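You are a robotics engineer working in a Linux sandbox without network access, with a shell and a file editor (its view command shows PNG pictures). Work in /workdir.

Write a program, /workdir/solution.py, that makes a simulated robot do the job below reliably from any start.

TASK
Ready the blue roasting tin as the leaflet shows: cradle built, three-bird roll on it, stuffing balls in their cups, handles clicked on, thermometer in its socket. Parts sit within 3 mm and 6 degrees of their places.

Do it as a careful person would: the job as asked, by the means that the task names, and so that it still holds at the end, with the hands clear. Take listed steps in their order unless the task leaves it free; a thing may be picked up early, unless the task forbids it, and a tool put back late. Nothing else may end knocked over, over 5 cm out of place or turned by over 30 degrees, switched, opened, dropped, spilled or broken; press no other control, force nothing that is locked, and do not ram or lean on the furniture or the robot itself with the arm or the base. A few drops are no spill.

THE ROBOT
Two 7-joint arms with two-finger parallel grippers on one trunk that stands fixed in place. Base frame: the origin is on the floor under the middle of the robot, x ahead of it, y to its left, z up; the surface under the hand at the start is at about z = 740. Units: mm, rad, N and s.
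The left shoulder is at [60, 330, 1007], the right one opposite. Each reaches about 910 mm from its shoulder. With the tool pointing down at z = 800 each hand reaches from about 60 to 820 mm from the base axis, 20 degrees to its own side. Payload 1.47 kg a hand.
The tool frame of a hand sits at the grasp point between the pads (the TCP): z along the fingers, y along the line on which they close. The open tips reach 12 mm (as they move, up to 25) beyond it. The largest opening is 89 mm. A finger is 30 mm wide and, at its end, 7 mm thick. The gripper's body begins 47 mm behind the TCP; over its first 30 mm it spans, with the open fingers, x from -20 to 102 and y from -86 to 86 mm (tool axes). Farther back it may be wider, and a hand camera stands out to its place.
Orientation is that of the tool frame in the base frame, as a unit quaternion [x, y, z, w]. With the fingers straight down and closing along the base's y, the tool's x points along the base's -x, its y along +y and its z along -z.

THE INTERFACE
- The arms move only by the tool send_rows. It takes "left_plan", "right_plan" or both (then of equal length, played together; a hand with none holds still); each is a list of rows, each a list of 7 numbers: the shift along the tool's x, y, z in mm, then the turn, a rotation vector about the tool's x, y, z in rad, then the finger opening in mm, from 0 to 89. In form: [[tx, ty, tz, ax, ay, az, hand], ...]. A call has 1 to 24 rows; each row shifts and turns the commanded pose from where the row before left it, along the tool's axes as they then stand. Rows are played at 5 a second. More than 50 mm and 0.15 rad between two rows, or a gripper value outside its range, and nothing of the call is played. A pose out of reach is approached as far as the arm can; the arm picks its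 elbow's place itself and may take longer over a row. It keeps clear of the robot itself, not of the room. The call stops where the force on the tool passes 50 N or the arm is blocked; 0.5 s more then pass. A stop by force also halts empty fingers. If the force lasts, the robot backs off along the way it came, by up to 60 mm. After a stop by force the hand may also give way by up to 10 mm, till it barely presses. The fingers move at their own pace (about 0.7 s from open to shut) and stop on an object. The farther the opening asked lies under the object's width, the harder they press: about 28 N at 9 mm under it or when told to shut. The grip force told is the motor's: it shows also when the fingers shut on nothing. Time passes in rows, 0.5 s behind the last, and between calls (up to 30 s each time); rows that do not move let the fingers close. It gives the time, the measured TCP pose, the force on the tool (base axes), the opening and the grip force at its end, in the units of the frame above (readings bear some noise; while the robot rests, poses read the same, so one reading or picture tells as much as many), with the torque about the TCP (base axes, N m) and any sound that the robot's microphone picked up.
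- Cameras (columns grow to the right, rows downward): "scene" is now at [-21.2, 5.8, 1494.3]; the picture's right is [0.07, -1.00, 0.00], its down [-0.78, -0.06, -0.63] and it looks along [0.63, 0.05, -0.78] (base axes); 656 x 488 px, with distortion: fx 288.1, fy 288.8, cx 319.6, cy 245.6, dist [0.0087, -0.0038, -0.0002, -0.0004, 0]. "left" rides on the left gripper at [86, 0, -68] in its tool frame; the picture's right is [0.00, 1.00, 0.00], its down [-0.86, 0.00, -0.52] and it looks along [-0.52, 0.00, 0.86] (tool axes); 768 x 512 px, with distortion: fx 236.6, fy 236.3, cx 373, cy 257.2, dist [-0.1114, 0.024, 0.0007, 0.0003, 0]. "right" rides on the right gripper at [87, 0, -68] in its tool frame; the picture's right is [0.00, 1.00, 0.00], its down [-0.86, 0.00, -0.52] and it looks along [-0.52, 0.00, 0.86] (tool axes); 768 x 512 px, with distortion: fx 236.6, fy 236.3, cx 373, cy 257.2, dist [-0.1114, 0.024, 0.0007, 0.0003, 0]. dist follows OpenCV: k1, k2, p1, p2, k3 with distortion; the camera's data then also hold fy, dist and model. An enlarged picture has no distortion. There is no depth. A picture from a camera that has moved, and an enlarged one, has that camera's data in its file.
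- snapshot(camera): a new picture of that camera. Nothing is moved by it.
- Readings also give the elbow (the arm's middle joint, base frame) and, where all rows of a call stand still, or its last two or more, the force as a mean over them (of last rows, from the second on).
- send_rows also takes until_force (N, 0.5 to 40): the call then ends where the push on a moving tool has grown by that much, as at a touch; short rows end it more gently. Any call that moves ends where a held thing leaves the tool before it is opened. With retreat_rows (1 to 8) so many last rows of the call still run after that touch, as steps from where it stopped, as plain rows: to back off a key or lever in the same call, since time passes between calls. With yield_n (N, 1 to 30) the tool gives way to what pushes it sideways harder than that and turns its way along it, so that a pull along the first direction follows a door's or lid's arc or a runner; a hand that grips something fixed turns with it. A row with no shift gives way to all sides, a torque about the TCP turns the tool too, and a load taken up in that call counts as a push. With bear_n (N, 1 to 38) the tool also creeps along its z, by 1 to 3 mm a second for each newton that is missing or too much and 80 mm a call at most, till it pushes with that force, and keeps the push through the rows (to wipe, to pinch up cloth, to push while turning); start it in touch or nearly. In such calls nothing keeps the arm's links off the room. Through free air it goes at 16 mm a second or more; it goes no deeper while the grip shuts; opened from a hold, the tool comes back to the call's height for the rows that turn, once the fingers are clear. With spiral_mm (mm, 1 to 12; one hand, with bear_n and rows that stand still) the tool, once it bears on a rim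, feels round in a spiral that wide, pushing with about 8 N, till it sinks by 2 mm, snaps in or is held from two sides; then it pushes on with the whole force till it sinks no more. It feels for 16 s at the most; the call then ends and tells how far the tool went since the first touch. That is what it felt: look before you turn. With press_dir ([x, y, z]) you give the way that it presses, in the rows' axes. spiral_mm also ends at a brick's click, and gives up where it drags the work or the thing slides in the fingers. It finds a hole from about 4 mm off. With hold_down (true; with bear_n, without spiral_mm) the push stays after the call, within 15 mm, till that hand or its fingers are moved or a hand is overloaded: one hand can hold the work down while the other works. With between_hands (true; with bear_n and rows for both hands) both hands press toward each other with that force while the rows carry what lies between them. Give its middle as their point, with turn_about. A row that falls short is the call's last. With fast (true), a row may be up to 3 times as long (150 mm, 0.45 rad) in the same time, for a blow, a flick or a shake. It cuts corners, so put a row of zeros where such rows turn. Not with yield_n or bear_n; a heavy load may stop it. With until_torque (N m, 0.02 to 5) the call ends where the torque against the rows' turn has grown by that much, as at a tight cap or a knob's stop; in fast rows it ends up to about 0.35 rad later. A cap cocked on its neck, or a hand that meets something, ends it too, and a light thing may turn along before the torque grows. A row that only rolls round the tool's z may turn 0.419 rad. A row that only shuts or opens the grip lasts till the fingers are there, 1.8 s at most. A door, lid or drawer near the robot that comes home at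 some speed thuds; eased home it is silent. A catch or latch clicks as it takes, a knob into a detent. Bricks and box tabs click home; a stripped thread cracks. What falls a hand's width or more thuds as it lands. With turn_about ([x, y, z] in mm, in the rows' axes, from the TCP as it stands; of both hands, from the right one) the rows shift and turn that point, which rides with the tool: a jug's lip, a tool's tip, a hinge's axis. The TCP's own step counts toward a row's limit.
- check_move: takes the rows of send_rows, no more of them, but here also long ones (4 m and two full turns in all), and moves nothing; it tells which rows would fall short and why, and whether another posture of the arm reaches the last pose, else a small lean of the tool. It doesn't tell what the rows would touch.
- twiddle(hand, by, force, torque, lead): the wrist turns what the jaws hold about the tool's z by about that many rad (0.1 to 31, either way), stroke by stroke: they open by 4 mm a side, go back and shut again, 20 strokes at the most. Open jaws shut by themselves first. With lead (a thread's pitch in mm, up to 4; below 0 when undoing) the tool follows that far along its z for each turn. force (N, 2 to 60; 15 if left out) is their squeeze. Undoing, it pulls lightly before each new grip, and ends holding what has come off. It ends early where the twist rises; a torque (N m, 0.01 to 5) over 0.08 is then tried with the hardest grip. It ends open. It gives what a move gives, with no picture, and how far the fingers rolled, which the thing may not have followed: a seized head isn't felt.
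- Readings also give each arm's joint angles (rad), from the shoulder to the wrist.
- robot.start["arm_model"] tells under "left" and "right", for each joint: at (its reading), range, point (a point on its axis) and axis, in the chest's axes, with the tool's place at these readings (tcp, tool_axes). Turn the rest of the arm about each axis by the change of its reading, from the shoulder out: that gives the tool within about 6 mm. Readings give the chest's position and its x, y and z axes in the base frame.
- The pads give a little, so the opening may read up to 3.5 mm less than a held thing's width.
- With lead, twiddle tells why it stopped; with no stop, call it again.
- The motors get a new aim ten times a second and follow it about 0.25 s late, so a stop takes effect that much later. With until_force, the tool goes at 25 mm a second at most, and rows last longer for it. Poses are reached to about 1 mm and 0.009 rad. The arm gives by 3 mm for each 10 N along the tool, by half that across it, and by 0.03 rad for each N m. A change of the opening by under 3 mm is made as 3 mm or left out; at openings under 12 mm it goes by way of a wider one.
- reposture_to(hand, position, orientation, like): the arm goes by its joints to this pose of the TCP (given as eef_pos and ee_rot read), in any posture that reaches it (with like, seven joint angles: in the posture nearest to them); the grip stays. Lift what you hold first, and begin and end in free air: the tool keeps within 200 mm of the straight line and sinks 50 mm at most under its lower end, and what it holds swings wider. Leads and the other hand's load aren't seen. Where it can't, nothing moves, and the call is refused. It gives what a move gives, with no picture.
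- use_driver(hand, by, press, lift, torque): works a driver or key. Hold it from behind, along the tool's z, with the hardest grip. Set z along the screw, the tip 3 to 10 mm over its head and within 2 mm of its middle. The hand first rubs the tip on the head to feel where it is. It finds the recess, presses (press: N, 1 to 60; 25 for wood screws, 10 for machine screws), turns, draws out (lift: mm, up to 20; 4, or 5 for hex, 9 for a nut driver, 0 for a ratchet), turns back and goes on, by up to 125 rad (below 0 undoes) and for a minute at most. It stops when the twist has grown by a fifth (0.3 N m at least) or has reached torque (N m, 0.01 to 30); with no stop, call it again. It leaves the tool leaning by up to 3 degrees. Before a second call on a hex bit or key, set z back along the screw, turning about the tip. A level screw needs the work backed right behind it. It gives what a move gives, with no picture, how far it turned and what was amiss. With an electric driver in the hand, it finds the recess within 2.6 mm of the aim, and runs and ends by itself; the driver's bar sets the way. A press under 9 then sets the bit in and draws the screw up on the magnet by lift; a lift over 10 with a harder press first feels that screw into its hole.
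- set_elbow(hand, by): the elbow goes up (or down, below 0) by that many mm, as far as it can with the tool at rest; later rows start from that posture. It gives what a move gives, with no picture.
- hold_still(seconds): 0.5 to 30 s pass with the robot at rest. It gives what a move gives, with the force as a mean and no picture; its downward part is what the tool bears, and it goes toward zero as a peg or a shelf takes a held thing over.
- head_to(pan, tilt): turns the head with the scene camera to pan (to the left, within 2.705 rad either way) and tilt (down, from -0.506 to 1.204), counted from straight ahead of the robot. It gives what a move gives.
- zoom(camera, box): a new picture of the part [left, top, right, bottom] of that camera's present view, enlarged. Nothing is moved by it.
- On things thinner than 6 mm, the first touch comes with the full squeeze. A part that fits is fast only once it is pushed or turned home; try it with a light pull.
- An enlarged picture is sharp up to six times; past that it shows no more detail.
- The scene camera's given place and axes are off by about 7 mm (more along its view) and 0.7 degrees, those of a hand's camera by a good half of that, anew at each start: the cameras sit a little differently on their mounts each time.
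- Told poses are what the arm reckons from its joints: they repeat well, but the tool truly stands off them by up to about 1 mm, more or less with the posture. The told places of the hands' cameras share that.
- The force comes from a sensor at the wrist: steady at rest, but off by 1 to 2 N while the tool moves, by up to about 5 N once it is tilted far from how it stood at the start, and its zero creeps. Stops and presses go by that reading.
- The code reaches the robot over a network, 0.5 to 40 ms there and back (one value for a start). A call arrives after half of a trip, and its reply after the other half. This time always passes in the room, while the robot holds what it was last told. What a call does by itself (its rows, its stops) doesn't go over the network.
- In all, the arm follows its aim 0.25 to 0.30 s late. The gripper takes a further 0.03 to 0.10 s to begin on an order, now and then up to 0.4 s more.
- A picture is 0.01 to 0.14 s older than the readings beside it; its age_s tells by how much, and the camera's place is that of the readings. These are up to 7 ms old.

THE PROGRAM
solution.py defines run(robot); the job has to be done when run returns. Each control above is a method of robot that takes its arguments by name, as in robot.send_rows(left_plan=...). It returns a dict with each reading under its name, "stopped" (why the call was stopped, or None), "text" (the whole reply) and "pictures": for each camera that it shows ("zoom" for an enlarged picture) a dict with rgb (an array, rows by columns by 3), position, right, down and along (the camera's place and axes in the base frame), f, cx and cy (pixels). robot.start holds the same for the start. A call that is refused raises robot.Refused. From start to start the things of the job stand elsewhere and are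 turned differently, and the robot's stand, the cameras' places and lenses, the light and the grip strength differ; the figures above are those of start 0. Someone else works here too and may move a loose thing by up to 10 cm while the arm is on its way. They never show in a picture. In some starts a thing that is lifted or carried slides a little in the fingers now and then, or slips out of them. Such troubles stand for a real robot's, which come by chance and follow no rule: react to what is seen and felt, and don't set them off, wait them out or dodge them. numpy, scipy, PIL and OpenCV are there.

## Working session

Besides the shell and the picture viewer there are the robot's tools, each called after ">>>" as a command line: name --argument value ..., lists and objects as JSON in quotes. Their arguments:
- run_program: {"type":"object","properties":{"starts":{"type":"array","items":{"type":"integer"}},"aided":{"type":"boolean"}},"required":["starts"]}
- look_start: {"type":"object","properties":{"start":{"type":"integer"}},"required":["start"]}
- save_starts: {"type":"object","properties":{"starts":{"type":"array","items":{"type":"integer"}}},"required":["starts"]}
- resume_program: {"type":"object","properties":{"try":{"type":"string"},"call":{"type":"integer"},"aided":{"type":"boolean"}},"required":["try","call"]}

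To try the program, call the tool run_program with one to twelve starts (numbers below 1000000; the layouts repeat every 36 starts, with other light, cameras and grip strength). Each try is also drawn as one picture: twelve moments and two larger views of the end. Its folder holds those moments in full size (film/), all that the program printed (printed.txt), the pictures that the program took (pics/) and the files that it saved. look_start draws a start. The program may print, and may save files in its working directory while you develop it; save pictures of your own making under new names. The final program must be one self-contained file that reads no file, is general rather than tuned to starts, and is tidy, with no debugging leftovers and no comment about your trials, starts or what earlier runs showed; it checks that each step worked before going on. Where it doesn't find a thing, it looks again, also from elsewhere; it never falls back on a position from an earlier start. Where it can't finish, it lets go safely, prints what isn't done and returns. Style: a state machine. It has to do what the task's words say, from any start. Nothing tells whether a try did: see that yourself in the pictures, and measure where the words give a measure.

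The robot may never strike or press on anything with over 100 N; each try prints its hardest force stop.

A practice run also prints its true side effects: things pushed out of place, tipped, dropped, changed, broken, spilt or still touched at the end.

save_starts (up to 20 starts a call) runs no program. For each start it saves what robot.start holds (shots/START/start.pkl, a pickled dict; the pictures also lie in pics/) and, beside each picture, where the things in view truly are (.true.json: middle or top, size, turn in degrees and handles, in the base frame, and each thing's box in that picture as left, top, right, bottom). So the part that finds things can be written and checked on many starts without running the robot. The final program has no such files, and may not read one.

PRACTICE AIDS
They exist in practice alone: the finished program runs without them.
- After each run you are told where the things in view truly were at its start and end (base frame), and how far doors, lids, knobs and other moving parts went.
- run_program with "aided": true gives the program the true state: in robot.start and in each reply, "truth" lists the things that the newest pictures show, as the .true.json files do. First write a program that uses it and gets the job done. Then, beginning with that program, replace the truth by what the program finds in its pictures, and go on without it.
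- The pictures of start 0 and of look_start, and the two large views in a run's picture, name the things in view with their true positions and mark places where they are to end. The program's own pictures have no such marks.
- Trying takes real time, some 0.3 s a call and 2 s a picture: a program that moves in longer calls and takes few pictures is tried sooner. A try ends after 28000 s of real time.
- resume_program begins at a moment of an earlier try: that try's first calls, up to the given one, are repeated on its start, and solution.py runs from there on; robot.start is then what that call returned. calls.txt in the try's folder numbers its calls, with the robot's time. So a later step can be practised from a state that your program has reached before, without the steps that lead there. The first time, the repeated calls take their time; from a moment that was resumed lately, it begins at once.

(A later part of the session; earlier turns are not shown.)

```bash
cd /workdir; cat src/27_kinds.py; cat src/15_dev.py; cat dev/lg.py
```

```text
def fingertips(gap):
    """How far the fingertips reach beyond the tool's origin at an opening."""
    return np.sqrt(55 ** 2 - (gap / 2 - 9) ** 2) - 30


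@dataclass(eq=False)
class Grip:
    """A pose of the tool in a thing's frame, and how wide the thing is there. A rough grip only serves to shift it.

    The fingers go deeper by sink unless they touch the floor first, as their rounded ends would squeeze a thin thing out."""

    pose: np.ndarray
    width: float
    cost: float = 0.0
    rough: bool = False
    sink: float = 0.0


@dataclass(eq=False)
class Kind:
    """A sort of thing.

    rests: the ways it lies on a floor at z = 0, under the sign by which it is then first noticed.
    period: the turn on the floor after which it looks the same. proof: the least support that counts as seen.
    twins: moves that leave it the same. The fingers come wider than a grip's width by margin, shut under it by bite and let
    go by slack. squeeze: the light grip force that food is held with. squashed: how it looks in the fingers, if they change it.
    sidestep leads from one close look at it to the next (tool axes). tumbles: more ways it may lie after a fall."""

    name: str
    shape: Shape
    rests: dict
    period: float
    colour: str = ""
    proof: float = 0.4
    count: int = 1
    twins: list = ()
    grips: list = ()
    margin: float = 10.0
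    bite: float = 10.0
    slack: float = 10.0
    squeeze: float = None
    squashed: "Kind" = None
    spin_axis: int = None
    sidestep: tuple = (0, 45, 0)
    tumbles: list = ()

    def locate(self, pictures, T, span, grain=0.7):
        span = np.array(span, float)
        if self is BALL:
            return locate_ball(pictures, T, span)
        if self.spin_axis is not None:
            span[3 + self.spin_axis] = 0
        return locate(pictures, self.shape, T, span, grain)


@dataclass(eq=False)
class Thing:
    kind: Kind
    pose: np.ndarray

    @property
    def skin(self):
        return carry(self.pose, self.kind.shape.skin)

    @property
    def solids(self):
        return self.kind.shape.solids_at(self.pose)


def grips(width, depth, pitches=(0,), rolls=(0,), offsets=(0,), at=np.eye(4), cost=0.0, rough=False, sink=0.0):
    """Grips from above that close along y, the fingertips depth beyond the point at."""
    return [Grip(at @ turn(X, 180) @ turn(Y, pitch) @ turn(X, roll) @ shift(offset, 0, depth - fingertips(width)),
                 width, cost + 0.03 * abs(offset) + 0.01 * abs(roll), rough, sink)
            for pitch, roll, offset in itertools.product(pitches, rolls, offsets)]


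def spins(axis, angles, flips=(np.eye(4),)):
    return [turn(axis, angle) @ flip for angle in angles for flip in flips]


FINGERS, IN_STAND = fingers_shape(), shift(0, 0, 68)
POST_GRIPS = [grip for y, (pitch, offset, depth) in itertools.product((52.3, -52.3), (
    (0, 0, 4), (25, 0, 8), (-25, 0, 8), (45, 15, 3), (-45, -15, 3), (55, 15, 2.6), (-55, -15, 2.6), (80, 8, 1.5), (-80, -8, 1.5)))
              for grip in grips(11, depth, (pitch,), offsets=(offset,), at=shift(0, y, 58), rough=True)]
ROOM = Kind("table", room_shape(), {}, 360)
LEAFLET = Kind("leaflet", leaflet_shape(), {}, 360)
TIN = Kind("tin", tin_shape(), {"blue": [np.eye(4)]}, 180, "blue", 0.3)
TRAY = Kind("tray", tray_shape(), {"white": [np.eye(4)]}, 90, "white")
STAND = Kind("stand", stand_shape(), {"brown": [np.eye(4)]}, 0, "brown", 0.5)
FRAME = Kind("frame", frame_shape(), {"rack": [shift(0, 0, 8)]}, 180, proof=0.36, count=2, twins=HALF_TURNS,
             grips=grips(6, 0, (0, 8, 16, -8, -16), at=flat(0, 0, 19, 90)) + POST_GRIPS, margin=14, slack=14,
             tumbles=[shift(0, 0, z) @ turn(Y, tilt) for z, tilt in ((1, 0), (3, 25), (3, 50), (3, 70), (3.5, 90), (22, 104))])
ROD = Kind("rod", rod_shape(), {"rack": [shift(0, 0, 19.5)], "lines": [shift(0, 0, 6)]}, 180, proof=0.28, count=5,
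           twins=spins(X, range(-30, 31, 5), HALF_TURNS),
           grips=grips(6.5, 7, (0, 10, -10), sink=1.5) + grips(6.5, 4.5, (0, 10, -10, 20, -20), cost=2.0, sink=3)
           + grips(6.5, 4.5, (0, 15, -15), offsets=(20, -20, 40, -40, 60, -60), rough=True, sink=3)
           + grips(6.5, 2, (10, -10), offsets=(0, 40, -40), cost=3.0, rough=True, sink=3),
           margin=9, slack=9, spin_axis=0, tumbles=[shift(0, 0, z) @ turn(Y, tilt) for z, tilt in ((40, 0), (28, 12), (28, -12))])
ROLL = Kind("roll", roll_shape(), {"meat": [shift(0, 0, 28.3)]}, 180, "meat", 0.3,
            twins=spins(X, range(-20, 21, 5), HALF_TURNS), grips=grips(55.5, 8, (0, 10, -10, 20, -20)),
            margin=15, bite=10.5, slack=8, squeeze=4.3, spin_axis=0, tumbles=[shift(0, 0, 60)],
            squashed=Kind("squashed roll", squashed_roll_shape(), {}, 180, proof=0.3, spin_axis=0))
BALL = Kind("ball", Sphere(15.5), {"crust": [shift(0, 0, 15.3)]}, 0, "crust", 0.45, count=8,
            twins=spins(Z, range(0, 360, 15)),
            grips=grips(31, 5, (0, 4, 7, 10, 16, 23, 30, -10), (0, 8, -8), (0, 4, -4))
            + grips(31, 3.5, (0, 4, 7, 10, 20), (15, -15, 21, -21), (0, 4), cost=0.5) + grips(31, 5, (38, 45), rough=True),
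            margin=11, bite=2.6, slack=6, squeeze=2.3, sidestep=(-70, 0, 0), tumbles=[shift(0, 0, 50)])
HANDLE = Kind("handle", handle_shape(), {"red": [shift(0, 0, 7.5)]}, 180, "red", count=2, twins=HALF_TURNS,
              grips=grips(18, 0, (0, 10, -10, 20, -20))
              + grips(18, 0, (0, 20, -20), (10, -10), rough=True, sink=3)
              + grips(18, 0, (0, 20, -20, 35, -35), offsets=(40, -40), cost=1.0, rough=True), slack=5,
              tumbles=[shift(0, 0, 9) @ turn(X, 90), shift(0, 0, 45), shift(0, 0, 25) @ turn(Y, 15), shift(0, 0, 25) @ turn(Y, -15)])
THERMOMETER = Kind("thermometer", thermometer_shape(),
                   {"corners": [shift(0, 0, 19.4) @ turn(Y, 90), shift(0, 0, 20.5) @ turn(Y, 74.7)]}, 360, proof=0.28,
                   twins=spins(Z, range(0, 360, 10)),
                   grips=grips(39, 6, (0, 10, 20, 30))
                   + grips(39, 7, (-22, -30, -38, -45, -52), offsets=(0, 6), cost=0.5)
                   + grips(39, 7, (36, 42, 48), offsets=(0, -6, 6), cost=0.5)
                   + grips(39, 5, (60, -60, 75, -75, 90, -90, 105, -105, 120, -120), rough=True)
                   + grips(13, -7, (0, 20, -20), at=turn(X, 90), rough=True)
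                   + [grip for z in (-24, -36) for grip in grips(8, 5, (0, 15, -15, 30, -30, 45, -45), (0, 12, -12),
                                                                 at=shift(0, 0, z) @ turn(Y, 90), cost=1.0, rough=True)],
                   margin=11, slack=5, spin_axis=2,
                   tumbles=[IN_STAND, shift(0, 0, 6.7) @ turn(Y, 180), shift(0, 0, 25) @ turn(Y, 125)])
PARTS = FRAME, ROD, ROLL, BALL, HANDLE, THERMOMETER


class Rack:
    """The rack in which all the parts of a kind lie side by side: its own kind, their kind as one row, their slots."""

    def __init__(self, kind, shape, slots):
        self.kind, row = Kind("rack", shape, {}, 180), Shape()
        self.slots = [slot @ kind.rests["rack"][0] for slot in slots]
        for slot in self.slots:
            row.add(kind.shape, slot)
        self.row = Kind(kind.name + "s", row, {"rack": [np.eye(4)]}, 180, proof=kind.proof)


RACKS = {FRAME: Rack(FRAME, rack_shape((45, 50), (17, 31), 21), [shift(x) for x in (-24, 24)]),
         ROD: Rack(ROD, rack_shape((70, 77), (55, 65), 24), [shift(0, y) for y in range(-64, 65, 32)])}


@dataclass(eq=False)
class Place:
    """Where a part belongs in the tin's frame; part is what sits there.

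    Where the fingers have no room farther down, the part is let go of drop mm higher. It goes in from entry mm above that."""

    kind: Kind
    pose: np.ndarray
    entry: float
    drop: float = 0.0
    part: Thing = None


def leaflet_steps():
    """The places of all parts, in the leaflet's order. Places in one list may be filled in any order."""
    rods = [Place(ROD, shift(0, y, TIN_FLOOR + z), 14) for y, z in NOTCHES]
    return [[Place(FRAME, shift(x, 0, TIN_FLOOR), 20) for x in (SLOT_X, -SLOT_X)],
            rods[:1], rods[1:3], rods[3:],
            [Place(ROLL, shift(0, 0, TIN_FLOOR + 59.4), 3)],
            [Place(BALL, shift(x, y, TIN_FLOOR + 15.3), 3) for x, y in CUPS],
            [Place(HANDLE, flat(x, 0, TIN_FLOOR + 75.2 + 7.5, 90), 6, 6) for x in (SLOT_X, -SLOT_X)],
            [Place(THERMOMETER, shift(SOCKET_X, 0, TIN_FLOOR + 63), 14, 18)]]


import pickle, time, json  #dev
_LOG = []; _FITS = []; _CALLS = [0, 0, 0]  #dev
def log(*a):  #dev
    if not _LOG: _LOG.append(open("log.txt", "w") if "OFFLINE" not in globals() else None); np.set_printoptions(precision=2, suppress=True, linewidth=200)  #dev
    print(*[round(float(v), 2) if isinstance(v, (float, np.floating)) else v for v in a], file=_LOG[0], flush=True)  #dev
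def log_reply(h, r):  #dev
    _CALLS[0] += hasattr(h, 'aim')  #dev
    extra = [l for l in r["text"].split("\n") if not l.startswith(("left_", "right_", "t:", "chest", "head pan", "left joints al", "right joints al", "stopped in"))]  #dev
    e = untwist(inverse(h.aim) @ h.pose) if hasattr(h, "aim") else 0  #dev
    log("   ", h.name[0], "t", r["t"], h.pose[:3, 3], "e", e, "F", h.force, "M", h.torque, "gap", h.gap, h.squeeze, "q", "[" + " ".join("%.3f" % a for a in h.joints) + "]", (r["stopped"] or "")[:(300 if "left the" in (r["stopped"] or "") else 90)], " | ".join(extra)[:300])  #dev
def pv(T):  #dev
    return "(%.1f %.1f %.1f yaw %.1f z %.3f %.3f %.3f)" % (*T[:3, 3], yaw_of(T), *T[:3, 2])  #dev
STOP = [99]  #dev
def _plain(o, memo, robot):  #dev
    if id(o) in memo: return ("ref", memo[id(o)])  #dev
    if o is robot: return ("robot",)  #dev
    if type(o).__name__ == "Wrapped": return ("robot",)  #dev
    if isinstance(o, Kind): return ("kind", o.name if o.name != "rack" else [k for k, r in RACKS.items() if r.kind is o][0].name + " rack")  #dev
    if isinstance(o, (Clutter, Picture, Exception)): return ("v", None)  #dev
    if isinstance(o, np.ndarray) and o.dtype == np.uint8: return ("rgb", o.shape)  #dev
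    if isinstance(o, (list, tuple)): return (type(o).__name__, [_plain(x, memo, robot) for x in o])  #dev
    if isinstance(o, dict): return ("dict", [(_plain(k, memo, robot), _plain(x, memo, robot)) for k, x in o.items()])  #dev
    if type(o).__name__ in globals() and hasattr(o, "__dict__") and not isinstance(o, Enum):  #dev
        memo[id(o)] = n = len(memo); return ("obj", type(o).__name__, n, {k: _plain(x, memo, robot) for k, x in o.__dict__.items() if k != "cached"})  #dev
    return ("v", o) if not isinstance(o, Enum) else ("state", o.name)  #dev
def _revive(p, memo, robot):  #dev
    t = p[0]  #dev
    if t == "ref": return memo[p[1]]  #dev
    if t == "robot": return robot  #dev
    if t == "state": return State[p[1]]  #dev
    if t == "kind": return {**{k.name: k for k in globals().values() if isinstance(k, Kind)}, **{k.name + " rack": r.kind for k, r in RACKS.items()}}[p[1]]  #dev
    if t == "rgb": return np.zeros(p[1], np.uint8)  #dev
    if t in ("list", "tuple"): return {"list": list, "tuple": tuple}[t](_revive(x, memo, robot) for x in p[1])  #dev
    if t == "dict": return {_revive(k, memo, robot): _revive(x, memo, robot) for k, x in p[1]}  #dev
    if t == "obj":  #dev
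        memo[p[2]] = o = object.__new__(globals()[p[1]])  #dev
        if p[1] == "World": o.cached = (None, None)  #dev
        for k, x in p[3].items(): setattr(o, k, _revive(x, memo, robot))  #dev
        return o  #dev
    return p[1]  #dev
_STATES = []; _SEARCHES = []  #dev
def checkpoint(job, state):  #dev
    if "OFFLINE" in globals(): return  #dev
    if state.name in ("CHOOSE", "SEAT", "RECOVER", "CARRY", "FINISH", "RELEASE", "INSPECT", "DONE"):  #dev
        log("checkpoint", len(_STATES), "call", _CALLS[0] + _CALLS[2]); _STATES.append((state.name, _CALLS[0] + _CALLS[2], _plain(job, {}, job.robot)))  #dev
        pickle.dump(_STATES[-1], open("state%03d.pkl" % (len(_STATES) - 1), "wb")); pickle.dump(_FITS, open("fits.pkl", "wb"))  #dev
        if state.name == "CHOOSE" and len(job.world.placed) >= STOP[0]: Job.choose = lambda s: State.FINISH  #dev
import sys,glob,re
# lg.py RUN from to [grep]
d=sorted(glob.glob(f'/workdir/runs/{sys.argv[1]}*'))[0]
L=open(d+'/log.txt').read().split('\n')
a=int(sys.argv[2]) if len(sys.argv)>2 else 0; b=int(sys.argv[3]) if len(sys.argv)>3 else len(L)
pat=sys.argv[4] if len(sys.argv)>4 else ''
for i,l in list(enumerate(L))[a:b]:
    if pat and not re.search(pat,l): continue
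    l=re.sub(r'\s+',' ',l).replace('[ ','[').replace(' ]',']').replace(' z 0.000 0.000 1.000','').replace('-0.000','0').replace('0.000','0')
    l=re.sub(r'(left|right) joints allow[^\]]*\]','',l)
    if 'q' not in sys.argv[5:]: l=re.sub(r' q \[[^\]]*\]','',l)
    print(i,l[:330])
```

```bash
cd /workdir; cat src/40_arm.py src/50_hand.py
```

```text
# ---------------------------------------------------------------- what an arm can reach, and the room it needs

def shoulder(side):
    return np.array([60.0, 330.0 * side, 1007.0])


def dot(a, b):
    return (a * b).sum(-1)


def posture(side, T):
    """Joint angles with the elbow up, and the places of elbow and wrist, for tool poses T (any leading axes)."""
    upper, fore, upper_bend, fore_bend = 297.7, 351.2, 0.177, 0.223
    x, z = T[..., :3, 0], T[..., :3, 2]
    flange = T[..., :3, 3] - 247 * z - shoulder(side)
    forearm = unit(flange * [1, 1, 0])
    for _ in range(6):
        offset = unit(forearm - z * dot(forearm, z)[..., None])
        wrist = flange - 76 * offset
        span, outward = np.linalg.norm(wrist, axis=-1), unit(wrist * [1, 1, 0])
        rise = np.arcsin(wrist[..., 2] / span)
        at_shoulder = np.arccos(((upper ** 2 + span ** 2 - fore ** 2) / (2 * upper * span)).clip(-1, 1))
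        at_wrist = np.arccos(((fore ** 2 + span ** 2 - upper ** 2) / (2 * fore * span)).clip(-1, 1))
        pitch = (rise - at_wrist - fore_bend)[..., None]
        forearm = outward * np.cos(pitch) + Z * np.sin(pitch)

    def angle(a, b, axis):
        return np.arctan2(dot(np.cross(a, b), axis), dot(a, b))

    joints = np.stack([-side * angle(X, outward, Z), np.pi / 2 - rise - at_shoulder - upper_bend, 0 * span,
                       upper_bend + fore_bend + at_shoulder + at_wrist,
                       -side * angle(np.cross(Z, outward), np.cross(forearm, z), forearm),
                       np.arccos(dot(forearm, z).clip(-1, 1)), -side * angle(offset, x, z)], -1)
    lift = (rise + at_shoulder)[..., None]
    return joints, shoulder(side) + upper * (outward * np.cos(lift) + Z * np.sin(lift)), shoulder(side) + wrist


def strain(side, T, slack=0.0):
    """How awkward tool poses are for the arm; infinite where it can't take them. slack eases the limits."""
    joints = posture(side, T)[0]
    inward, q = joints[..., 0], np.moveaxis(np.abs(joints), -1, 0)
    able = ((inward < 1.3 + slack) & (q[3] > 0.66 - slack) & (q[3] < 2.9) & (q[4] < 1.9 + slack)
            & (q[5] > 0.3 - slack) & (q[5] < 2.6) & (q[6] < 2.75 + slack))
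    cost = (2.5 * (inward - 0.6).clip(0) + 6 * (-0.6 - joints[..., 1]).clip(0) + 6 * (0.95 - q[3]).clip(0) + 0.3 * q[4] + 3 * (0.6 - q[5]).clip(0)
            + 0.1 * q[6] + 2 * (q[6] - 1.9).clip(0))
    return np.where(able, cost, np.inf)


def finger_boxes(gap):
    """Boxes (low and high corner, tool frame) round the finger on the +y side: pad, backing and links."""
    y, tip = gap / 2, fingertips(gap)
    return np.array([[(-15, y, tip - 45), (15, y + 7, tip)],
                     [(-9, y, tip - 45), (9, y + 13, tip - 9)],
                     [(-15, max(y - 20, 0), -47), (15, y + 18, tip - 41)],
                     [(-9, y, -80), (9, y + 34, tip - 51)],
                     [(-9, y, -85), (9, min(y + 52, 86), tip - 60)]])


BODY_BOXES = np.array([[(-26, 0, -85), (26, 52, -47)], [(-38, 0, -170), (38, 52, -85)],
                       [(-56, 0, -126), (0, 20, -83)], [(68, 0, -105), (106, 20, -58)],
                       [(25, 0, -135), (90, 12, -88)]], float)


def box_distance(points, boxes):
    outside = np.maximum(boxes[:, None, 0] - points, points - boxes[:, None, 1])
    return np.sqrt((outside.clip(0) ** 2).sum(-1)) + outside.max(-1).clip(None, 0)


def link_distance(points, a, b):
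    along = ((points - a) @ (b - a) / ((b - a) @ (b - a))).clip(0, 1)
    return np.linalg.norm(points - a - along[:, None] * (b - a), axis=1)


class Clutter:
    """Points on everything that hand and arm have to keep clear of."""

    FAR = 30.0

    def __init__(self, points):
        points = points[np.unique(np.rint(points / 1.5) @ [1e8, 1e4, 1], return_index=True)[1]]
        self.points = points[points[:, 2] > TABLE + 2]
        self.tall = self.points[self.points[:, 2] > TABLE + 60]
        self.tree = cKDTree(self.points)
        self.patches = {}

    def gap_to(self, points):
        return min(self.tree.query(points, distance_upper_bound=self.FAR)[0].min(), self.FAR)

    def near(self, point):
        cell = tuple(np.rint(point / 30) * 30)
        if cell not in self.patches:
            self.patches[cell] = self.points[self.tree.query_ball_point(cell, 185)]
        return self.patches[cell]

    def round_hand(self, T, gap, most=FAR):
        """Free space round the gripper at pose T."""
        boxes = np.r_[finger_boxes(gap), BODY_BOXES]
        slope = T[2, :3]
        lowest = ((T[2, 3] + boxes[:, :, 0] * slope[0]).min(1) + (boxes[:, :, 2] * slope[2]).min(1)
                  - boxes[:, 1, 1] * abs(slope[1]))
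        x, y, z = local = T[:3, :3].T @ (self.near(carry(T, (20, 0, -65))) - T[:3, 3]).T
        np.abs(y, out=y)
        half = np.where(z > -47 + most, 15, np.where(x > 0, 106, 56))
        local = local[:, (z < 25 + most) & (np.abs(x) < half + most) & (y < min(gap / 2 + 52, 86) + most)]
        return min(box_distance(local.T, boxes).min(initial=most), 2 * (lowest.min() - TABLE))

    def round_arm(self, side, T):
        """Free space round the wrist and the forearm."""
        _, elbow, wrist = posture(side, T)
        neck, flange = carry(T, [(0, 0, -185), (0, 0, -255)])
        hinge, middle = 35 * unit(np.cross(wrist - elbow, T[:3, 2])), 0.6 * wrist + 0.4 * elbow
        links = ((neck, flange, 50), (flange, wrist, 52), (wrist - hinge, wrist + hinge, 52), (wrist, middle, 62),
                 (middle, elbow, 84))
        return min(min(link_distance(self.tall, a, b).min(initial=1e3), min(a[2], b[2]) - TABLE) - radius
                   for a, b, radius in links)

    def round(self, side, T, gap, most=FAR):
        return min(self.round_hand(T, gap, most), self.round_arm(side, T) / 2)


def tool_pose(place, yaw, lean=(0.0, 0.0)):
    """Fingers down, the camera's side toward yaw; lean (degrees along x and y) swings the fingertips that way."""
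    return twist([*place, lean[1], -lean[0], 0]) @ turn(Z, yaw) @ turn(X, 180)


def tool_angles(T):
    """The yaw and lean of tool_pose."""
    lean = unit(T[:2, 2]) * np.degrees(np.arccos(np.clip(-T[2, 2], -1, 1)))
    return yaw_of(inverse(tool_pose((0, 0, 0), 0, lean) @ turn(X, 180)) @ T), lean


def raised(T, by):
    return shift(0, 0, by) @ T


def sweep(side, A, B):
    """Poses in a straight line from A to B, with the wrist turning the way that keeps it off its stop."""
    ends = []
    for T in (A, B):
        yaw, lean = tool_angles(T)
        x, y = T[:2, 3] - shoulder(side)[:2]
        bearing = np.degrees(np.arctan2(y, x) + side * posture(side, T)[0][6])
        ends.append(np.r_[T[:3, 3], bearing + wrap(yaw - bearing), lean])
    change = ends[1] - ends[0]
    count = int(max(np.linalg.norm(change[:3]) / 20, np.linalg.norm(change[3:]) / 6)) + 2
    return np.array([tool_pose(v[:3], v[3], v[4:]) for v in np.linspace(*ends, count)])


# ---------------------------------------------------------------- cameras and hands

class Camera:
    """Takes enlarged pictures; mount corrects the camera's told pose."""

    def __init__(self, robot, name):
        self.robot, self.name = robot, name
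        self.lens = robot.start["pictures"][name]
        self.mount = np.eye(4)

    def picture(self, pose, points):
        """A picture that holds the points, with the camera at pose.

        The place told with a picture stands a little off the arm's readings, so the one derived from these is kept."""
        size = np.array(self.lens["rgb"].shape[1::-1])
        local = carry(inverse(pose @ self.mount), points)
        plane = (local[:, :2] / np.maximum(local[:, 2:], 10)).clip(-1.6, 1.6)
        square = (plane ** 2).sum(1, keepdims=True).clip(0, 2.5)
        k1, k2 = self.lens.get("dist", (0, 0))[:2]
        pixels = self.lens["f"] * plane * (1 + k1 * square + k2 * square ** 2) + [self.lens["cx"], self.lens["cy"]]
        low, high = pixels.min(0).clip(0, size), pixels.max(0).clip(0, size)
        half = size * np.clip(((high - low) / size).max(), 1 / 6, 0.98) / 2
        middle = ((low + high) / 2).clip(half, size - half)
        box = [int(v) for v in np.r_[middle - half, middle + half]]
        data = self.robot.zoom(camera=self.name, box=box)["pictures"]["zoom"]
        picture = Picture(dict(data, position=pose[:3, 3]), self.mount)
        _CALLS[1] += 1; picture.number = _CALLS[1] - 1; _CALLS[0] += 1; log("    zoom", picture.number, box)  #dev
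        return picture


def paced(path, speed):
    """One pose a row along the path; fast moves ease in and out."""
    steps = np.array([untwist(inverse(A) @ B) for A, B in zip(path, path[1:])])
    lengths = np.maximum(np.linalg.norm(steps[:, :3], axis=1), 5.5 * np.linalg.norm(steps[:, 3:], axis=1)) + 1e-6
    marks = np.r_[0, np.cumsum(lengths)]
    pace = np.ones(int(np.ceil(marks[-1] * 5 / speed)))
    if speed > 60 and marks[-1] > 8:
        pace = np.r_[0.25, 0.6, pace[1:], 0.6, 0.25]
    poses = []
    for mark in np.cumsum(pace) / pace.sum() * marks[-1]:
        k = min(np.searchsorted(marks, mark), len(steps)) - 1
        poses.append(path[k] @ twist(steps[k] * (mark - marks[k]) / lengths[k]))
    return poses


class Hand:
    """One arm with its gripper and camera. aim is the commanded pose, pose the measured one.

    rest is out of the head's view of the table. The arm gets there by its joints from gate, where the upper arm stands
    upright, which keeps the elbow off the wall. failures are poses at which something went wrong. tip is where the fingers truly stand in the
    told tool frame, and bias is how far off this arm reckons the tin."""

    def __init__(self, robot, name):
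        self.robot, self.name = robot, name
        self.side = 1 if name == "left" else -1
        self.camera, self.tip = Camera(robot, name), np.eye(4)
        self.note(robot.start)
        self.aim, self.opening = self.pose, min(self.gap, 89.0)
        self.parked, self.failures, self.bias = False, [], np.eye(4)
        self.camera_on_tool = inverse(self.pose) @ camera_pose(self.camera.lens)
        self.rest = tool_pose((230, 360, 1200) if self.side > 0 else (260, -450, 1170), 0)
        self.gate = tool_pose((520, 200 * self.side, 1100), 0)

    def note(self, reply):
        def read(key):
            return np.array(reply[f"{self.name}_{key}"], float)

        told = shift(*read("eef_pos"))
        told[:3, :3] = Rotation.from_quat(read("ee_rot")).as_matrix()
        self.pose = told @ self.tip
        self.force, self.torque, self.joints = read("ft_force"), read("wrist_torque"), read("joint angles")
        self.gap, self.squeeze, self.elbow = float(read("finger_gap")), float(read("gripper_force")), read("elbow")
        self.stopped = reply["stopped"]
        self.snapped = any(line.startswith("heard") and "snap" in line for line in reply["text"].splitlines())
        log_reply(self, reply)  #dev

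    def move_tip(self, by):
        self.tip, self.pose, self.aim = self.tip @ by, self.pose @ by, self.aim @ by
        self.camera_on_tool = inverse(by) @ self.camera_on_tool

    def play(self, poses, **options):
        """Passes through the poses, one a row. False if the move was cut short."""
        for first in range(0, len(poses), 24):
            path = [self.aim, *poses[first:first + 24]]
            steps = [untwist(inverse(A) @ B) for A, B in zip(path, path[1:])]
            told = (untwist(self.tip @ twist(step) @ inverse(self.tip)) for step in steps)
            rows = [[*step[:3].tolist(), *np.radians(step[3:]).tolist(), float(self.opening)] for step in told]
            log("play", len(rows), options)  #dev
            self.aim = path[-1]  #dev
            self.note(self.robot.send_rows(**{self.name + "_plan": rows}, **options))
            self.aim = path[-1]
            if self.stopped:
                passed = (A @ twist(step * share) for A, step in zip(path, steps) for share in np.linspace(0, 1, 21))
                self.aim = min(passed, key=lambda T: sum(apart(T, self.pose)))
            if self.stopped or "until_force" not in options:
                self.track()
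            if self.stopped:
                return False
        return True

    def track(self):
        """Rows are relative, so aim can drift from what the arm is really told: this keeps it near the measured pose."""
        error = untwist(inverse(self.aim) @ self.pose).reshape(2, 3)
        excess = (np.linalg.norm(error, axis=1, keepdims=True) - [[1.0], [0.55]]).clip(0)
        self.aim = self.aim @ twist((unit(error) * excess).ravel())

    def follow(self, legs, speed=200.0, **options):
        """Moves along the legs (lists of poses) at up to speed, in mm/s."""
        poses = [self.aim]
        for leg in legs:
            poses += paced([poses[-1], *leg], speed)
        return self.play(poses[1:] + poses[-1:] * (not options), **options)

    def go(self, T, speed=120.0, **options):
        return self.follow([[T]], speed, **options)

    def feel(self, T, speed, force):
        """Moves to T, unless it meets something first. True if it did."""
        speed = max(speed, apart(self.aim, T)[0] / 4.6)
        return not self.go(T, speed, until_force=force)

    def press(self, force):
        """Pushes straight down in short steps till something snaps or the force is reached, and eases off again.

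        The arm gives outward as it pushes, so the aim is drawn in to match. True if something snapped."""
        aim, start, free, snapped = self.aim, self.pose[:3, 3], self.force, False
        outward = unit((start - shoulder(self.side))[:2])
        for _ in range(16):
            if snapped or self.force[2] - free[2] > force:
                break
            aside = 0.3 * (self.force - free)[:2] - 0.5 * (self.pose[:3, 3] - start)[:2] - 0.75 * outward
            self.play([shift(*aside, -2.5) @ self.aim], until_force=40)
            snapped = self.snapped
        self.follow([[raised(aim, self.pose[2, 3] - start[2])]], 30, until_force=40)
        return snapped

    def settle(self, T, within=0.25):
        """Goes to T and corrects what the arm falls short by sideways."""
        self.go(T, 60)
        for _ in range(4):
            error = T[:2, 3] - self.pose[:2, 3]
            if np.linalg.norm(error) > within:
                self.go(shift(*0.8 * error) @ self.aim)

    def open_to(self, opening):
        self.opening = float(np.clip(opening, 0, 89))
        self.play([self.aim])

    def pinch(self, opening, squeeze):
        """Shuts the fingers on something soft, a little farther each time, till they hold it with that squeeze."""
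        for _ in range(5):
            self.open_to(opening)
            for _ in range(4):
                gap = self.gap
                self.play([self.aim])
                if abs(self.gap - gap) < 0.6:
                    break
            if self.squeeze > squeeze:
                break
            self.open_to(opening + 3.5)
            opening -= 1.1

    def swing_to(self, T):
        """Goes to T by the joints, into the elbow-up posture."""
        try:
            self.note(self.robot.reposture_to(hand=self.name, position=(T @ inverse(self.tip))[:3, 3].tolist(),
                                              orientation=Rotation.from_matrix(T[:3, :3]).as_quat().tolist(),
                                              like=posture(self.side, T)[0].tolist()))
        except self.robot.Refused as refusal:
            log("REFUSED", refusal)  #dev
            return False
        self.aim = self.pose if self.stopped else T
        return not self.stopped

    def picture(self, points):
        """A picture of the points. It also tells where the tool stood, and the fingers as solids."""
        picture = self.camera.picture(self.pose @ self.camera_on_tool, points)
        picture.tool = picture.told @ inverse(self.camera_on_tool)
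        fingers = Shape(mesh=100.0)
        for (low, high), k in itertools.product(finger_boxes(self.gap), (1, -1)):
            fingers.box(low * [1, k, 1], high * [1, k, 1])
        picture.screens = picture.fingers = list(fingers.solids_at(picture.tool))
        return picture
```

```bash
cd /workdir; for r in 040_start0 040_start11 040_start16 040_start7 040_start12 040_start1; do echo "== $r"; python3 dev/lg.py $r 0 99999 'SETBACK|SLID|LOST'; done
```

```text
== 040_start0
909 SETBACK the rod doesn't sit right
1314 SETBACK the rod doesn't sit right
1489 SLID [1.38 0. 0.4 0. 3.64 -0.]
== 040_start11
1912 SETBACK the thermometer doesn't sit right
2043 SETBACK the ball isn't where it was
2091 SETBACK the ball isn't where it was
== 040_start16
260 SETBACK there is no clear way for the arm
869 SETBACK the rod didn't come up
872 LOST rod
961 SETBACK the arm was stopped on its way
964 LOST rod
1153 SLID [-3.22 -0.01 1.6 -0.02 4.63 0.]
1941 SETBACK the handle isn't where it was
== 040_start7
425 SLID [1.71 -0. 0.7 -0. -1.25 0.]
772 SLID [-0.76 0.01 1.12 -0.01 -3.28 0.02]
811 SETBACK the roll doesn't sit right
965 SETBACK the ball doesn't sit right
== 040_start12
1646 SETBACK the fingers met something on their way down
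1695 SETBACK the fingers met something on their way down
== 040_start1
563 SLID [0.11 -0. -0.22 0. -0.88 0.]
851 SLID [0.63 0. 1.48 -0. -1.09 0.]
1245 SETBACK the ball doesn't sit right
2001 SETBACK the thermometer doesn't sit right
```

```bash
cd /workdir; python3 dev/lg.py 040_start0 800 960 '^(==|placed|move|SETBACK|held|seat|  fit|  in hand|  slid|checkpoint)' | cut -c1-200
```

```text
800  fit rod (665.0 58.7 823.7 yaw -90.1 z 0.001 -0.046 0.999) moved [0.6 -0. 4.21 0. 2.85 0.] proof 0.67
801  in hand [0.85 0.01 -6.48 -0.08 -2.67 0.08]
802  slid? [0.59 0.63 0.67]
803 == SEAT
804 checkpoint 28 call 328
817 seat height 1.26 error [0.43 0.16]
818 == RELEASE
819 checkpoint 29 call 334
826 == CHECK
831  fit tin (664.6 58.8 740.5 yaw -90.2 z 0.001 0.002 1.000) moved [-0.06 -0.2 0.46 -0.06 -0.14 0.02] proof 0.75
832  fit rod (666.0 58.1 769.4 yaw -90.5) moved [0.68 1.33 0. 0. 0. -0.27] proof 0.73
833  fit rod (665.7 58.1 771.4 yaw -90.2 z 0 -0.031 1.000) moved [0.63 1.04 2.03 -0. 1.76 0.01] proof 0.73
834 placed rod [0.68 1.33 0. 0. 0. -0.27]
835 == CHOOSE
836 checkpoint 30 call 340
837 move left rod (742.1 367.9 777.5 yaw -94.9 z 0.014 0.166 -0.986) -> (684.2 55.6 797.3 yaw -89.3 z 0.086 0.173 -0.981) True
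838 == AIM
845  fit rod (742.6 370.6 759.7 yaw 85.1 z 0 0.005 1.000) moved [-0.21 -0.35 -0.31 0. -0.14 -0.05] proof 0.63
846  fit rod (742.6 369.9 759.8 yaw 85.1 z 0 0.004 1.000) moved [-0.87 -0.34 -0.21 0. -0.15 -0.04] proof 0.63
847 == GRASP
851  fit rod (742.1 370.5 759.7 yaw 85.1 z 0 0.005 1.000) moved [-0.1 0.54 0. 0. 0. 0.07] proof 0.65
858 held [-0.5 -0.36 -1.75 0.1 0. 0.05]
860  fit rod (742.3 370.6 760.1 yaw -94.9 z 0.001 0.002 1.000) moved [0.09 0.14 0.36 0. 0.1 0.04] proof 0.68
861  in hand [-0.44 -0.11 -2.12 0.09 -0.1 0.01]
862 == LIFT
866  fit rod (742.7 370.5 810.1 yaw -94.9 z 0 -0.014 1.000) moved [0.2 -0. -0.24 0. 0.94 -0.] proof 0.65
867  in hand [0.08 -0.11 -1.92 0.09 -1.03 0.01]
868  fit rod (742.6 369.5 799.7 yaw -94.9 z 0.012 0.129 0.992) moved [1.19 -0. -10.63 -0. -7.34 0.] proof 0.62
869  in hand [0.29 -0.12 8.29 0.09 7.25 0.02]
870  slid? [0.63 0.65 0.62]
871 == CARRY
872 checkpoint 31 call 352
876  fit tin (664.3 58.8 740.5 yaw -90.2 z 0.001 0.003 1.000) moved [-0.02 -0.37 0.5 -0.04 -0.18 -0.04] proof 0.68
878  fit rod (685.2 58.6 831.1 yaw -90.2 z -0.083 -0.016 0.996) moved [0.05 0. 0.7 0. 0.84 -0.] proof 0.61
879  in hand [-0.26 -0.11 -2.82 0.09 -0.94 0.01]
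880  fit rod (685.2 58.6 831.5 yaw -90.2 z -0.083 -0.021 0.996) moved [0.06 0. 1.08 0. 1.12 -0.] proof 0.61
881  in hand [-0.22 -0.11 -3.19 0.09 -1.22 0.01]
882  slid? [0.6 0.61 0.61]
883 == SEAT
884 checkpoint 32 call 355
891 seat height 0.21 error [0.27 -1.19]
892 == RELEASE
893 checkpoint 33 call 358
900 == CHECK
905  fit tin (664.4 58.7 740.2 yaw -90.2 z 0.001 0.003 1.000) moved [0.07 -0.17 0.16 -0.08 -0.2 0.01] proof 0.72
906  fit rod (686.5 56.5 779.9 yaw -90.8) moved [2.21 1. 0. 0. 0. -0.57] proof 0.74
907  fit rod (686.2 56.6 781.5 yaw -90.7 z 0 -0.012 1.000) moved [2.09 0.67 1.64 0. 0.68 -0.5] proof 0.69
908 placed rod [2.21 1. 0. 0. 0. -0.57]
909 SETBACK the rod doesn't sit right
910 == RECOVER
911 checkpoint 34 call 364
914 == CHOOSE
915 checkpoint 35 call 365
916 == SEARCH
935  fit ball (469.4 -71.2 754.7 yaw 0.0) moved [-1.77 0.12 -1.31 0. 0. 0.] proof 1.0
936  fit rod (685.9 56.3 781.6 yaw -90.6 z 0 -0.005 1.000) moved [0.14 -0.55 1.71 -0. 0.27 0.2] proof 0.63
938 == CHOOSE
939 checkpoint 36 call 375
940 == CONFIRM
```

```bash
cd /workdir; python3 dev/lg.py 040_start0 960 1420 '^(==|placed|move|SETBACK|held|seat|  in hand|checkpoint)' | grep -v checkpoint | cut -c1-170
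```

```text
960 == CHOOSE
962 move left rod (685.9 56.3 799.3 yaw -90.6 z 0 0.005 -1.000) -> (685.5 58.7 797.6 yaw -90.2 z 0 0 -1.000) True
963 == AIM
972 == GRASP
983 held [0.12 -0.01 -1.24 0.08 -0.21 0.26]
986  in hand [-0.05 0.1 -0.95 0.08 -0.54 0.11]
987 == LIFT
992  in hand [0.01 0.1 -3.04 0.08 -1.45 0.11]
994  in hand [0.75 0.11 -6.92 0.08 -3.66 0.11]
996 == CARRY
1004  in hand [0.02 0.1 -3.28 0.08 -1.55 0.11]
1006  in hand [0.76 0.11 -7.23 0.08 -3.79 0.11]
1008 == SEAT
1016 seat height 1.94 error [0.6 -0.59]
1017 == RELEASE
1025 == CHECK
1033 placed rod [1.06 1.28 0. 0. 0. -0.28]
1034 == CHOOSE
1036 move left rod (710.2 370.8 777.4 yaw 85.1 z 0.014 0.167 -0.986) -> (645.2 61.9 797.3 yaw -89.3 z -0.086 -0.173 -0.981) True
1037 == AIM
1052 == GRASP
1063 held [0.03 -0.17 -2.02 0.17 0.09 -0.01]
1066  in hand [0.99 -0.22 -1.46 0.14 -0.23 0.12]
1067 == LIFT
1072  in hand [1.52 -0.22 -0.89 0.14 -0.56 0.12]
1074  in hand [-2.44 -0.25 5.64 0.14 4.38 0.12]
1076 == CARRY
1090  in hand [1.91 -0.22 -0.91 0.14 -0.82 0.11]
1092  in hand [2.09 -0.22 -1.02 0.14 -1.01 0.11]
1094 == SEAT
1108 seat height 1.21 error [0.67 -0.06]
1109 == RELEASE
1117 == CHECK
1126 placed rod [1.18 0.51 0. 0. 0. -0.22]
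1127 == CHOOSE
1129 move left rod (831.6 362.8 778.3 yaw 85.5 z 0.258 -0.022 -0.966) -> (705.1 58.6 803.6 yaw -90.2 z 0.087 0 -0.996) True
1130 == AIM
1146 == GRASP
1157 held [-0.23 0.25 -3.14 0.06 -0.2 -0.03]
1160  in hand [0.31 0.35 -2.98 0.06 -0.49 -0.12]
1161 == LIFT
1166  in hand [1.1 0.35 -2.29 0.06 -1.09 -0.12]
1168  in hand [1.15 0.35 -1.71 0.06 -0.92 -0.12]
1170 == CARRY
1184  in hand [0.29 0.36 -5.33 0.06 -1.28 -0.12]
1186  in hand [1.17 0.36 -9.98 0.05 -3.79 -0.12]
1188 == SEAT
1202 seat height 0.47 error [0.13 0.1]
1203 == RELEASE
1211 == CHECK
1219 placed rod [0.93 1.15 0. 0. 0. -0.15]
1220 == CHOOSE
1222 move left rod (772.4 365.4 777.7 yaw -94.5 z 0.014 0.172 -0.985) -> (622.9 55.9 803.4 yaw -90.2 z 0.001 0.174 -0.985) True
1223 == AIM
1232 == GRASP
1251 held [0.01 -0.57 -0.78 0.11 0.15 -0.08]
1254  in hand [0.86 0.08 -0.26 0.11 -0.2 0.03]
1255 == LIFT
1260  in hand [0.97 0.08 0.21 0.11 -0.15 0.03]
1262  in hand [0.48 0.07 3.64 0.11 2.01 0.03]
1264 == CARRY
1278  in hand [1.9 0.08 -1.82 0.11 -0.35 0.03]
1280  in hand [2.53 0.09 -4.7 0.11 -2.23 0.03]
1282 == SEAT
1296 seat height 0.71 error [0.01 -0.5]
1297 == RELEASE
1305 == CHECK
1313 placed rod [2.88 0.41 0. 0. 0. -0.56]
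1314 SETBACK the rod doesn't sit right
1315 == RECOVER
1319 == CHOOSE
1321 move left rod (624.9 56.0 803.6 yaw -90.7 z -0.087 0.001 -0.996) -> (623.0 58.9 803.7 yaw -90.2 z 0 0 -1.000) True
1322 == AIM
1331 == GRASP
1342 held [0.06 -0.33 -1.73 -0.05 0.27 -0.]
1345  in hand [-0.29 -0.13 -1.63 -0.05 0.12 0.05]
1346 == LIFT
1351  in hand [0.1 -0.13 -2.4 -0.05 -0.76 0.05]
1353  in hand [0.46 -0.13 -4.33 -0.05 -1.93 0.05]
1355 == CARRY
1363  in hand [0.07 -0.13 -2.98 -0.05 -0.99 0.05]
1365  in hand [0.51 -0.13 -5.32 -0.05 -2.36 0.05]
1367 == SEAT
1381 seat height 0.96 error [-0.13 -0.95]
1382 == RELEASE
1390 == CHECK
1398 placed rod [1.14 0.51 0. 0. 0. -0.61]
1399 == CHOOSE
1401 == INSPECT
1414 placed frame [0.71 -0.39 0. 0. 0. -0.05]
1417 placed frame [0.43 0.58 0. 0. 0. -0.35]
```

```bash
cd /workdir; python3 dev/lg.py 040_start11 1880 2260 '^(==|placed|move|SETBACK|held|seat|  fit|strays|searching)' | grep -v checkpoint | cut -c1-170
```

```text
1892 seat height -3.44 error [-0.17 0.37]
1895 == RELEASE
1903 == CHECK
1908  fit tin (664.7 110.2 740.5 yaw -89.7 z -0.002 -0.002 1.000) moved [-0.25 -0.35 0.47 0.13 0.12 -0.01] proof 0.81
1909  fit thermometer (664.4 -21.7 807.0 yaw -89.7) moved [2.36 -1.21 0. 0. 0. 0.] proof 0.9
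1910  fit thermometer (664.4 -21.6 807.1 yaw -89.7 z -0.009 -0.017 1.000) moved [2.3 -1.16 0.09 0.51 0.96 -0.] proof 0.9
1911 placed thermometer [2.36 -1.21 0. 0. 0. 0.]
1912 SETBACK the thermometer doesn't sit right
1913 == RECOVER
1917 == CHOOSE
1919 move right thermometer (664.4 -21.7 825.0 yaw 90.3 z 0 0 -1.000) -> (665.5 -19.3 843.0 yaw 90.3 z 0 0 -1.000) True
1920 == AIM
1927  fit thermometer (664.5 -21.8 807.8 yaw -89.7 z 0 -0.017 1.000) moved [0.16 0.11 0.77 0.02 0.95 -0.] proof 0.69
1928  fit thermometer (664.4 -21.0 808.4 yaw -89.6 z -0.033 -0.073 0.997) moved [-0.67 0.03 1.42 1.9 4.18 -0.] proof 0.76
1929 == GRASP
1933  fit thermometer (664.2 -21.3 808.4 yaw -89.6 z -0.033 -0.073 0.997) moved [0.28 -0.14 0. 0. 0. 0.] proof 0.72
1938 held [0.52 -0.2 -0.51 -0.1 -0.02 -0.22]
1940  fit thermometer (665.1 -21.6 808.3 yaw 90.5 z -0.032 -0.074 0.997) moved [-0.82 -0.41 0.1 0.02 0.03 0.] proof 0.55
1942 == LIFT
1946  fit thermometer (664.8 -21.3 859.0 yaw 90.4 z -0.032 -0.055 0.998) moved [0.05 -0. -0.08 0. 1.1 -0.] proof 0.53
1948  fit thermometer (664.8 -21.3 858.9 yaw 90.4 z -0.032 -0.055 0.998) moved [0.03 -0. -0.1 0. 1.14 -0.] proof 0.53
1951 == CARRY
1956  fit tin (664.7 110.1 740.2 yaw -89.8 z 0 -0.001 1.000) moved [-0.11 -0.17 0.17 0.02 0.05 -0.13] proof 0.86
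1958  fit thermometer (665.7 -20.7 873.6 yaw 90.3 z -0.002 0.022 1.000) moved [-0.25 -0. -0.35 0. 1.36 -0.] proof 0.59
1960  fit thermometer (665.7 -20.5 873.7 yaw 90.3 z -0.002 0.016 1.000) moved [-0.07 0. -0.25 0. 0.98 -0.] proof 0.58
1963 == SEAT
1974 seat height -4.43 error [0.11 0.59]
1977 == RELEASE
1985 == CHECK
1990  fit tin (664.5 110.1 740.2 yaw -89.8 z -0.001 -0.001 1.000) moved [-0.09 -0.27 0.21 0.08 0.08 -0.05] proof 0.85
1991  fit thermometer (664.9 -19.6 807.0 yaw -89.8) moved [0.34 -0.31 0. 0. 0. 0.] proof 0.71
1992  fit thermometer (664.8 -19.3 807.8 yaw -89.8 z -0.001 0.005 1.000) moved [0.07 -0.4 0.78 0.03 -0.3 0.] proof 0.71
1993 placed thermometer [0.34 -0.31 0. 0. 0. 0.]
1994 == CHOOSE
1996 == INSPECT
2006  fit tin (665.1 110.4 740.0 yaw -89.7 z -0.001 0 1.000) moved [-0.35 0.39 0.02 0.08 0.02 0.05] proof 0.78
2007  fit roll (664.9 110.0 803.4 yaw -90.0) moved [0.27 0.05 0. 0. 0. -0.2] proof 0.66
2008  fit roll (665.0 109.5 804.9 yaw -89.9 z 0 0.002 1.000) moved [0.73 0.15 1.47 0. -0.09 -0.17] proof 0.66
2009 placed roll [0.27 0.05 0. 0. 0. -0.2]
2010  fit ball (577.5 209.4 759.5 yaw -89.8) moved [-0.53 -1.26 0.21 0. 0. 0.] proof 1.0
2011 placed ball [-0.53 -1.26 0.21 0. 0. 0.]
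2012  fit ball (578.3 142.6 759.4 yaw -89.8) moved [0.32 -0.69 0.06 0. 0. 0.] proof 1.0
2013 placed ball [0.32 -0.69 0.06 0. 0. 0.]
2014  fit ball (749.5 142.3 759.4 yaw -89.8) moved [1.28 -0.94 0.14 0. 0. 0.] proof 1.0
2015 placed ball [1.28 -0.94 0.14 0. 0. 0.]
2016  fit ball (578.0 77.1 759.4 yaw -89.8) moved [-0.22 -1.25 0.11 0. 0. 0.] proof 1.0
2017 placed ball [-0.22 -1.25 0.11 0. 0. 0.]
2018  fit ball (751.1 78.6 759.5 yaw -89.8) moved [-1.02 0.43 0.25 0. 0. 0.] proof 1.0
2019 placed ball [-1.02 0.43 0.25 0. 0. 0.]
2020  fit ball (576.4 10.3 759.8 yaw -89.8) moved [0.51 -3.16 0.48 0. 0. 0.] proof 1.0
2021 placed ball [0.51 -3.16 0.48 0. 0. 0.]
2022  fit ball (750.4 12.0 759.6 yaw -89.8) moved [-0.39 -0.56 0.34 0. 0. 0.] proof 1.0
2023 placed ball [-0.39 -0.56 0.34 0. 0. 0.]
2024 == CHOOSE
2026 move right ball (576.9 10.3 779.8 yaw 0.2 z 0.174 0.001 -0.985) -> (580.1 10.9 779.3 yaw 0.2 z 0.174 0.001 -0.985) True
2027 == AIM
2034  fit ball (577.9 11.3 758.8 yaw -89.8) moved [-0.94 1.46 -0.95 0. 0. 0.] proof 1.0
2035  fit ball (577.8 11.3 758.7 yaw -89.8) moved [-0.94 1.44 -1.11 0. 0. 0.] proof 1.0
2036 == GRASP
2040  fit ball (577.9 11.3 758.8 yaw -89.8) moved [0. 0. 0. 0. 0. 0.] proof 0.0
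2043 SETBACK the ball isn't where it was
2044 == RECOVER
2048 == CHOOSE
2050 == SEARCH
2066 searching [577.87 11.29 740.] [214, 215, 216]
2067 strays ball [('(577.4 11.4 760.4 yaw 0.0)', 1.0), ('(592.7 2.4 793.6 yaw 0.0)', 0.8)]
2068 == CHOOSE
2070 move left ball (574.0 11.4 779.7 yaw 0.0 z 0.174 0 -0.985) -> (576.2 10.9 778.6 yaw 0.2 z 0.174 0.001 -0.985) True
2071 == AIM
2082  fit ball (577.9 11.5 760.4 yaw 0.0) moved [0.53 0.09 0. 0. 0. 0.] proof 1.0
2083  fit ball (577.9 11.5 760.5 yaw 0.0) moved [0.53 0.09 0.03 0. 0. 0.] proof 1.0
2084 == GRASP
2088  fit ball (577.9 11.5 760.4 yaw 0.0) moved [0. 0. 0. 0. 0. 0.] proof 0.0
2091 SETBACK the ball isn't where it was
2092 == RECOVER
2096 == CHOOSE
2098 == SEARCH
2112 searching [577.91 11.46 740.] [220, 221, 222]
2113 strays ball [('(577.5 12.3 760.1 yaw 0.0)', 1.0), ('(681.2 98.9 783.5 yaw 0.0)', 0.7), ('(662.4 52.8 779.5 yaw 0.0)', 0.5), ('(669.9 157.5 755.3 yaw 0.0)', 0.43)]
2114 == CHOOSE
2116 move left ball (575.1 15.0 779.4 yaw 0.0 z 0.121 -0.139 -0.983) -> (576.7 14.6 778.6 yaw -0.1 z 0.120 -0.139 -0.983) True
2117 == AIM
2126  fit ball (578.1 10.5 758.5 yaw 0.0) moved [0.61 -1.73 -1.53 0. 0. 0.] proof 1.0
2127  fit ball (578.1 10.5 758.3 yaw 0.0) moved [0.57 -1.76 -1.74 0. 0. 0.] proof 1.0
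2128 == GRASP
2141  fit ball (580.4 11.9 758.5 yaw 0.0) moved [2.3 1.33 0. 0. 0. 0.] proof 1.0
2148 held [0.04 -0.65 0.64 -0. 0.1 0.]
2149 == LIFT
2152 == CARRY
2162 == SEAT
2176 seat height -0.75 error [-0.55 0.75]
2177 == RELEASE
2185 == CHOOSE
2187 move left ball (454.0 99.1 773.9 yaw -30.0 z -0.151 0.085 -0.985) -> (575.7 11.8 778.6 yaw 179.9 z 0.174 0 -0.985) True
2188 == AIM
2195  fit ball (451.1 100.5 756.3 yaw -30.0 z 0 0.002 1.000) moved [0.13 -0.18 1.76 0. 0. 0.] proof 1.0
2196  fit ball (451.2 100.5 756.5 yaw -30.0 z 0 0.002 1.000) moved [0.23 -0.17 1.96 0. 0. 0.] proof 1.0
2197 == GRASP
2201  fit ball (451.2 100.4 756.3 yaw -30.0 z 0 0.002 1.000) moved [0.17 -0.06 -0. 0. 0. 0.] proof 1.0
2208 held [0.06 0.21 -0.74 -0. 0.1 0.]
2209 == LIFT
2212 == CARRY
2223  fit tin (665.7 110.3 740.8 yaw -90.2 z 0.001 -0.002 1.000) moved [0.43 0.75 0.79 -0.04 0.09 -0.11] proof 0.74
2224 == SEAT
2241 seat height 0.71 error [1.01 0.47]
2242 == RELEASE
2250 == CHECK
2255  fit tin (664.9 110.9 740.4 yaw -89.8 z 0 -0.001 1.000) moved [-0.34 -0.32 0.44 -0.02 0.08 0.34] proof 0.76
2256  fit ball (581.0 12.3 759.1 yaw -90.0) moved [-0.69 1.52 -0.18 0. 0. 0.] proof 1.0
2257 placed ball [-0.69 1.52 -0.18 0. 0. 0.]
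2258 == CHOOSE
```

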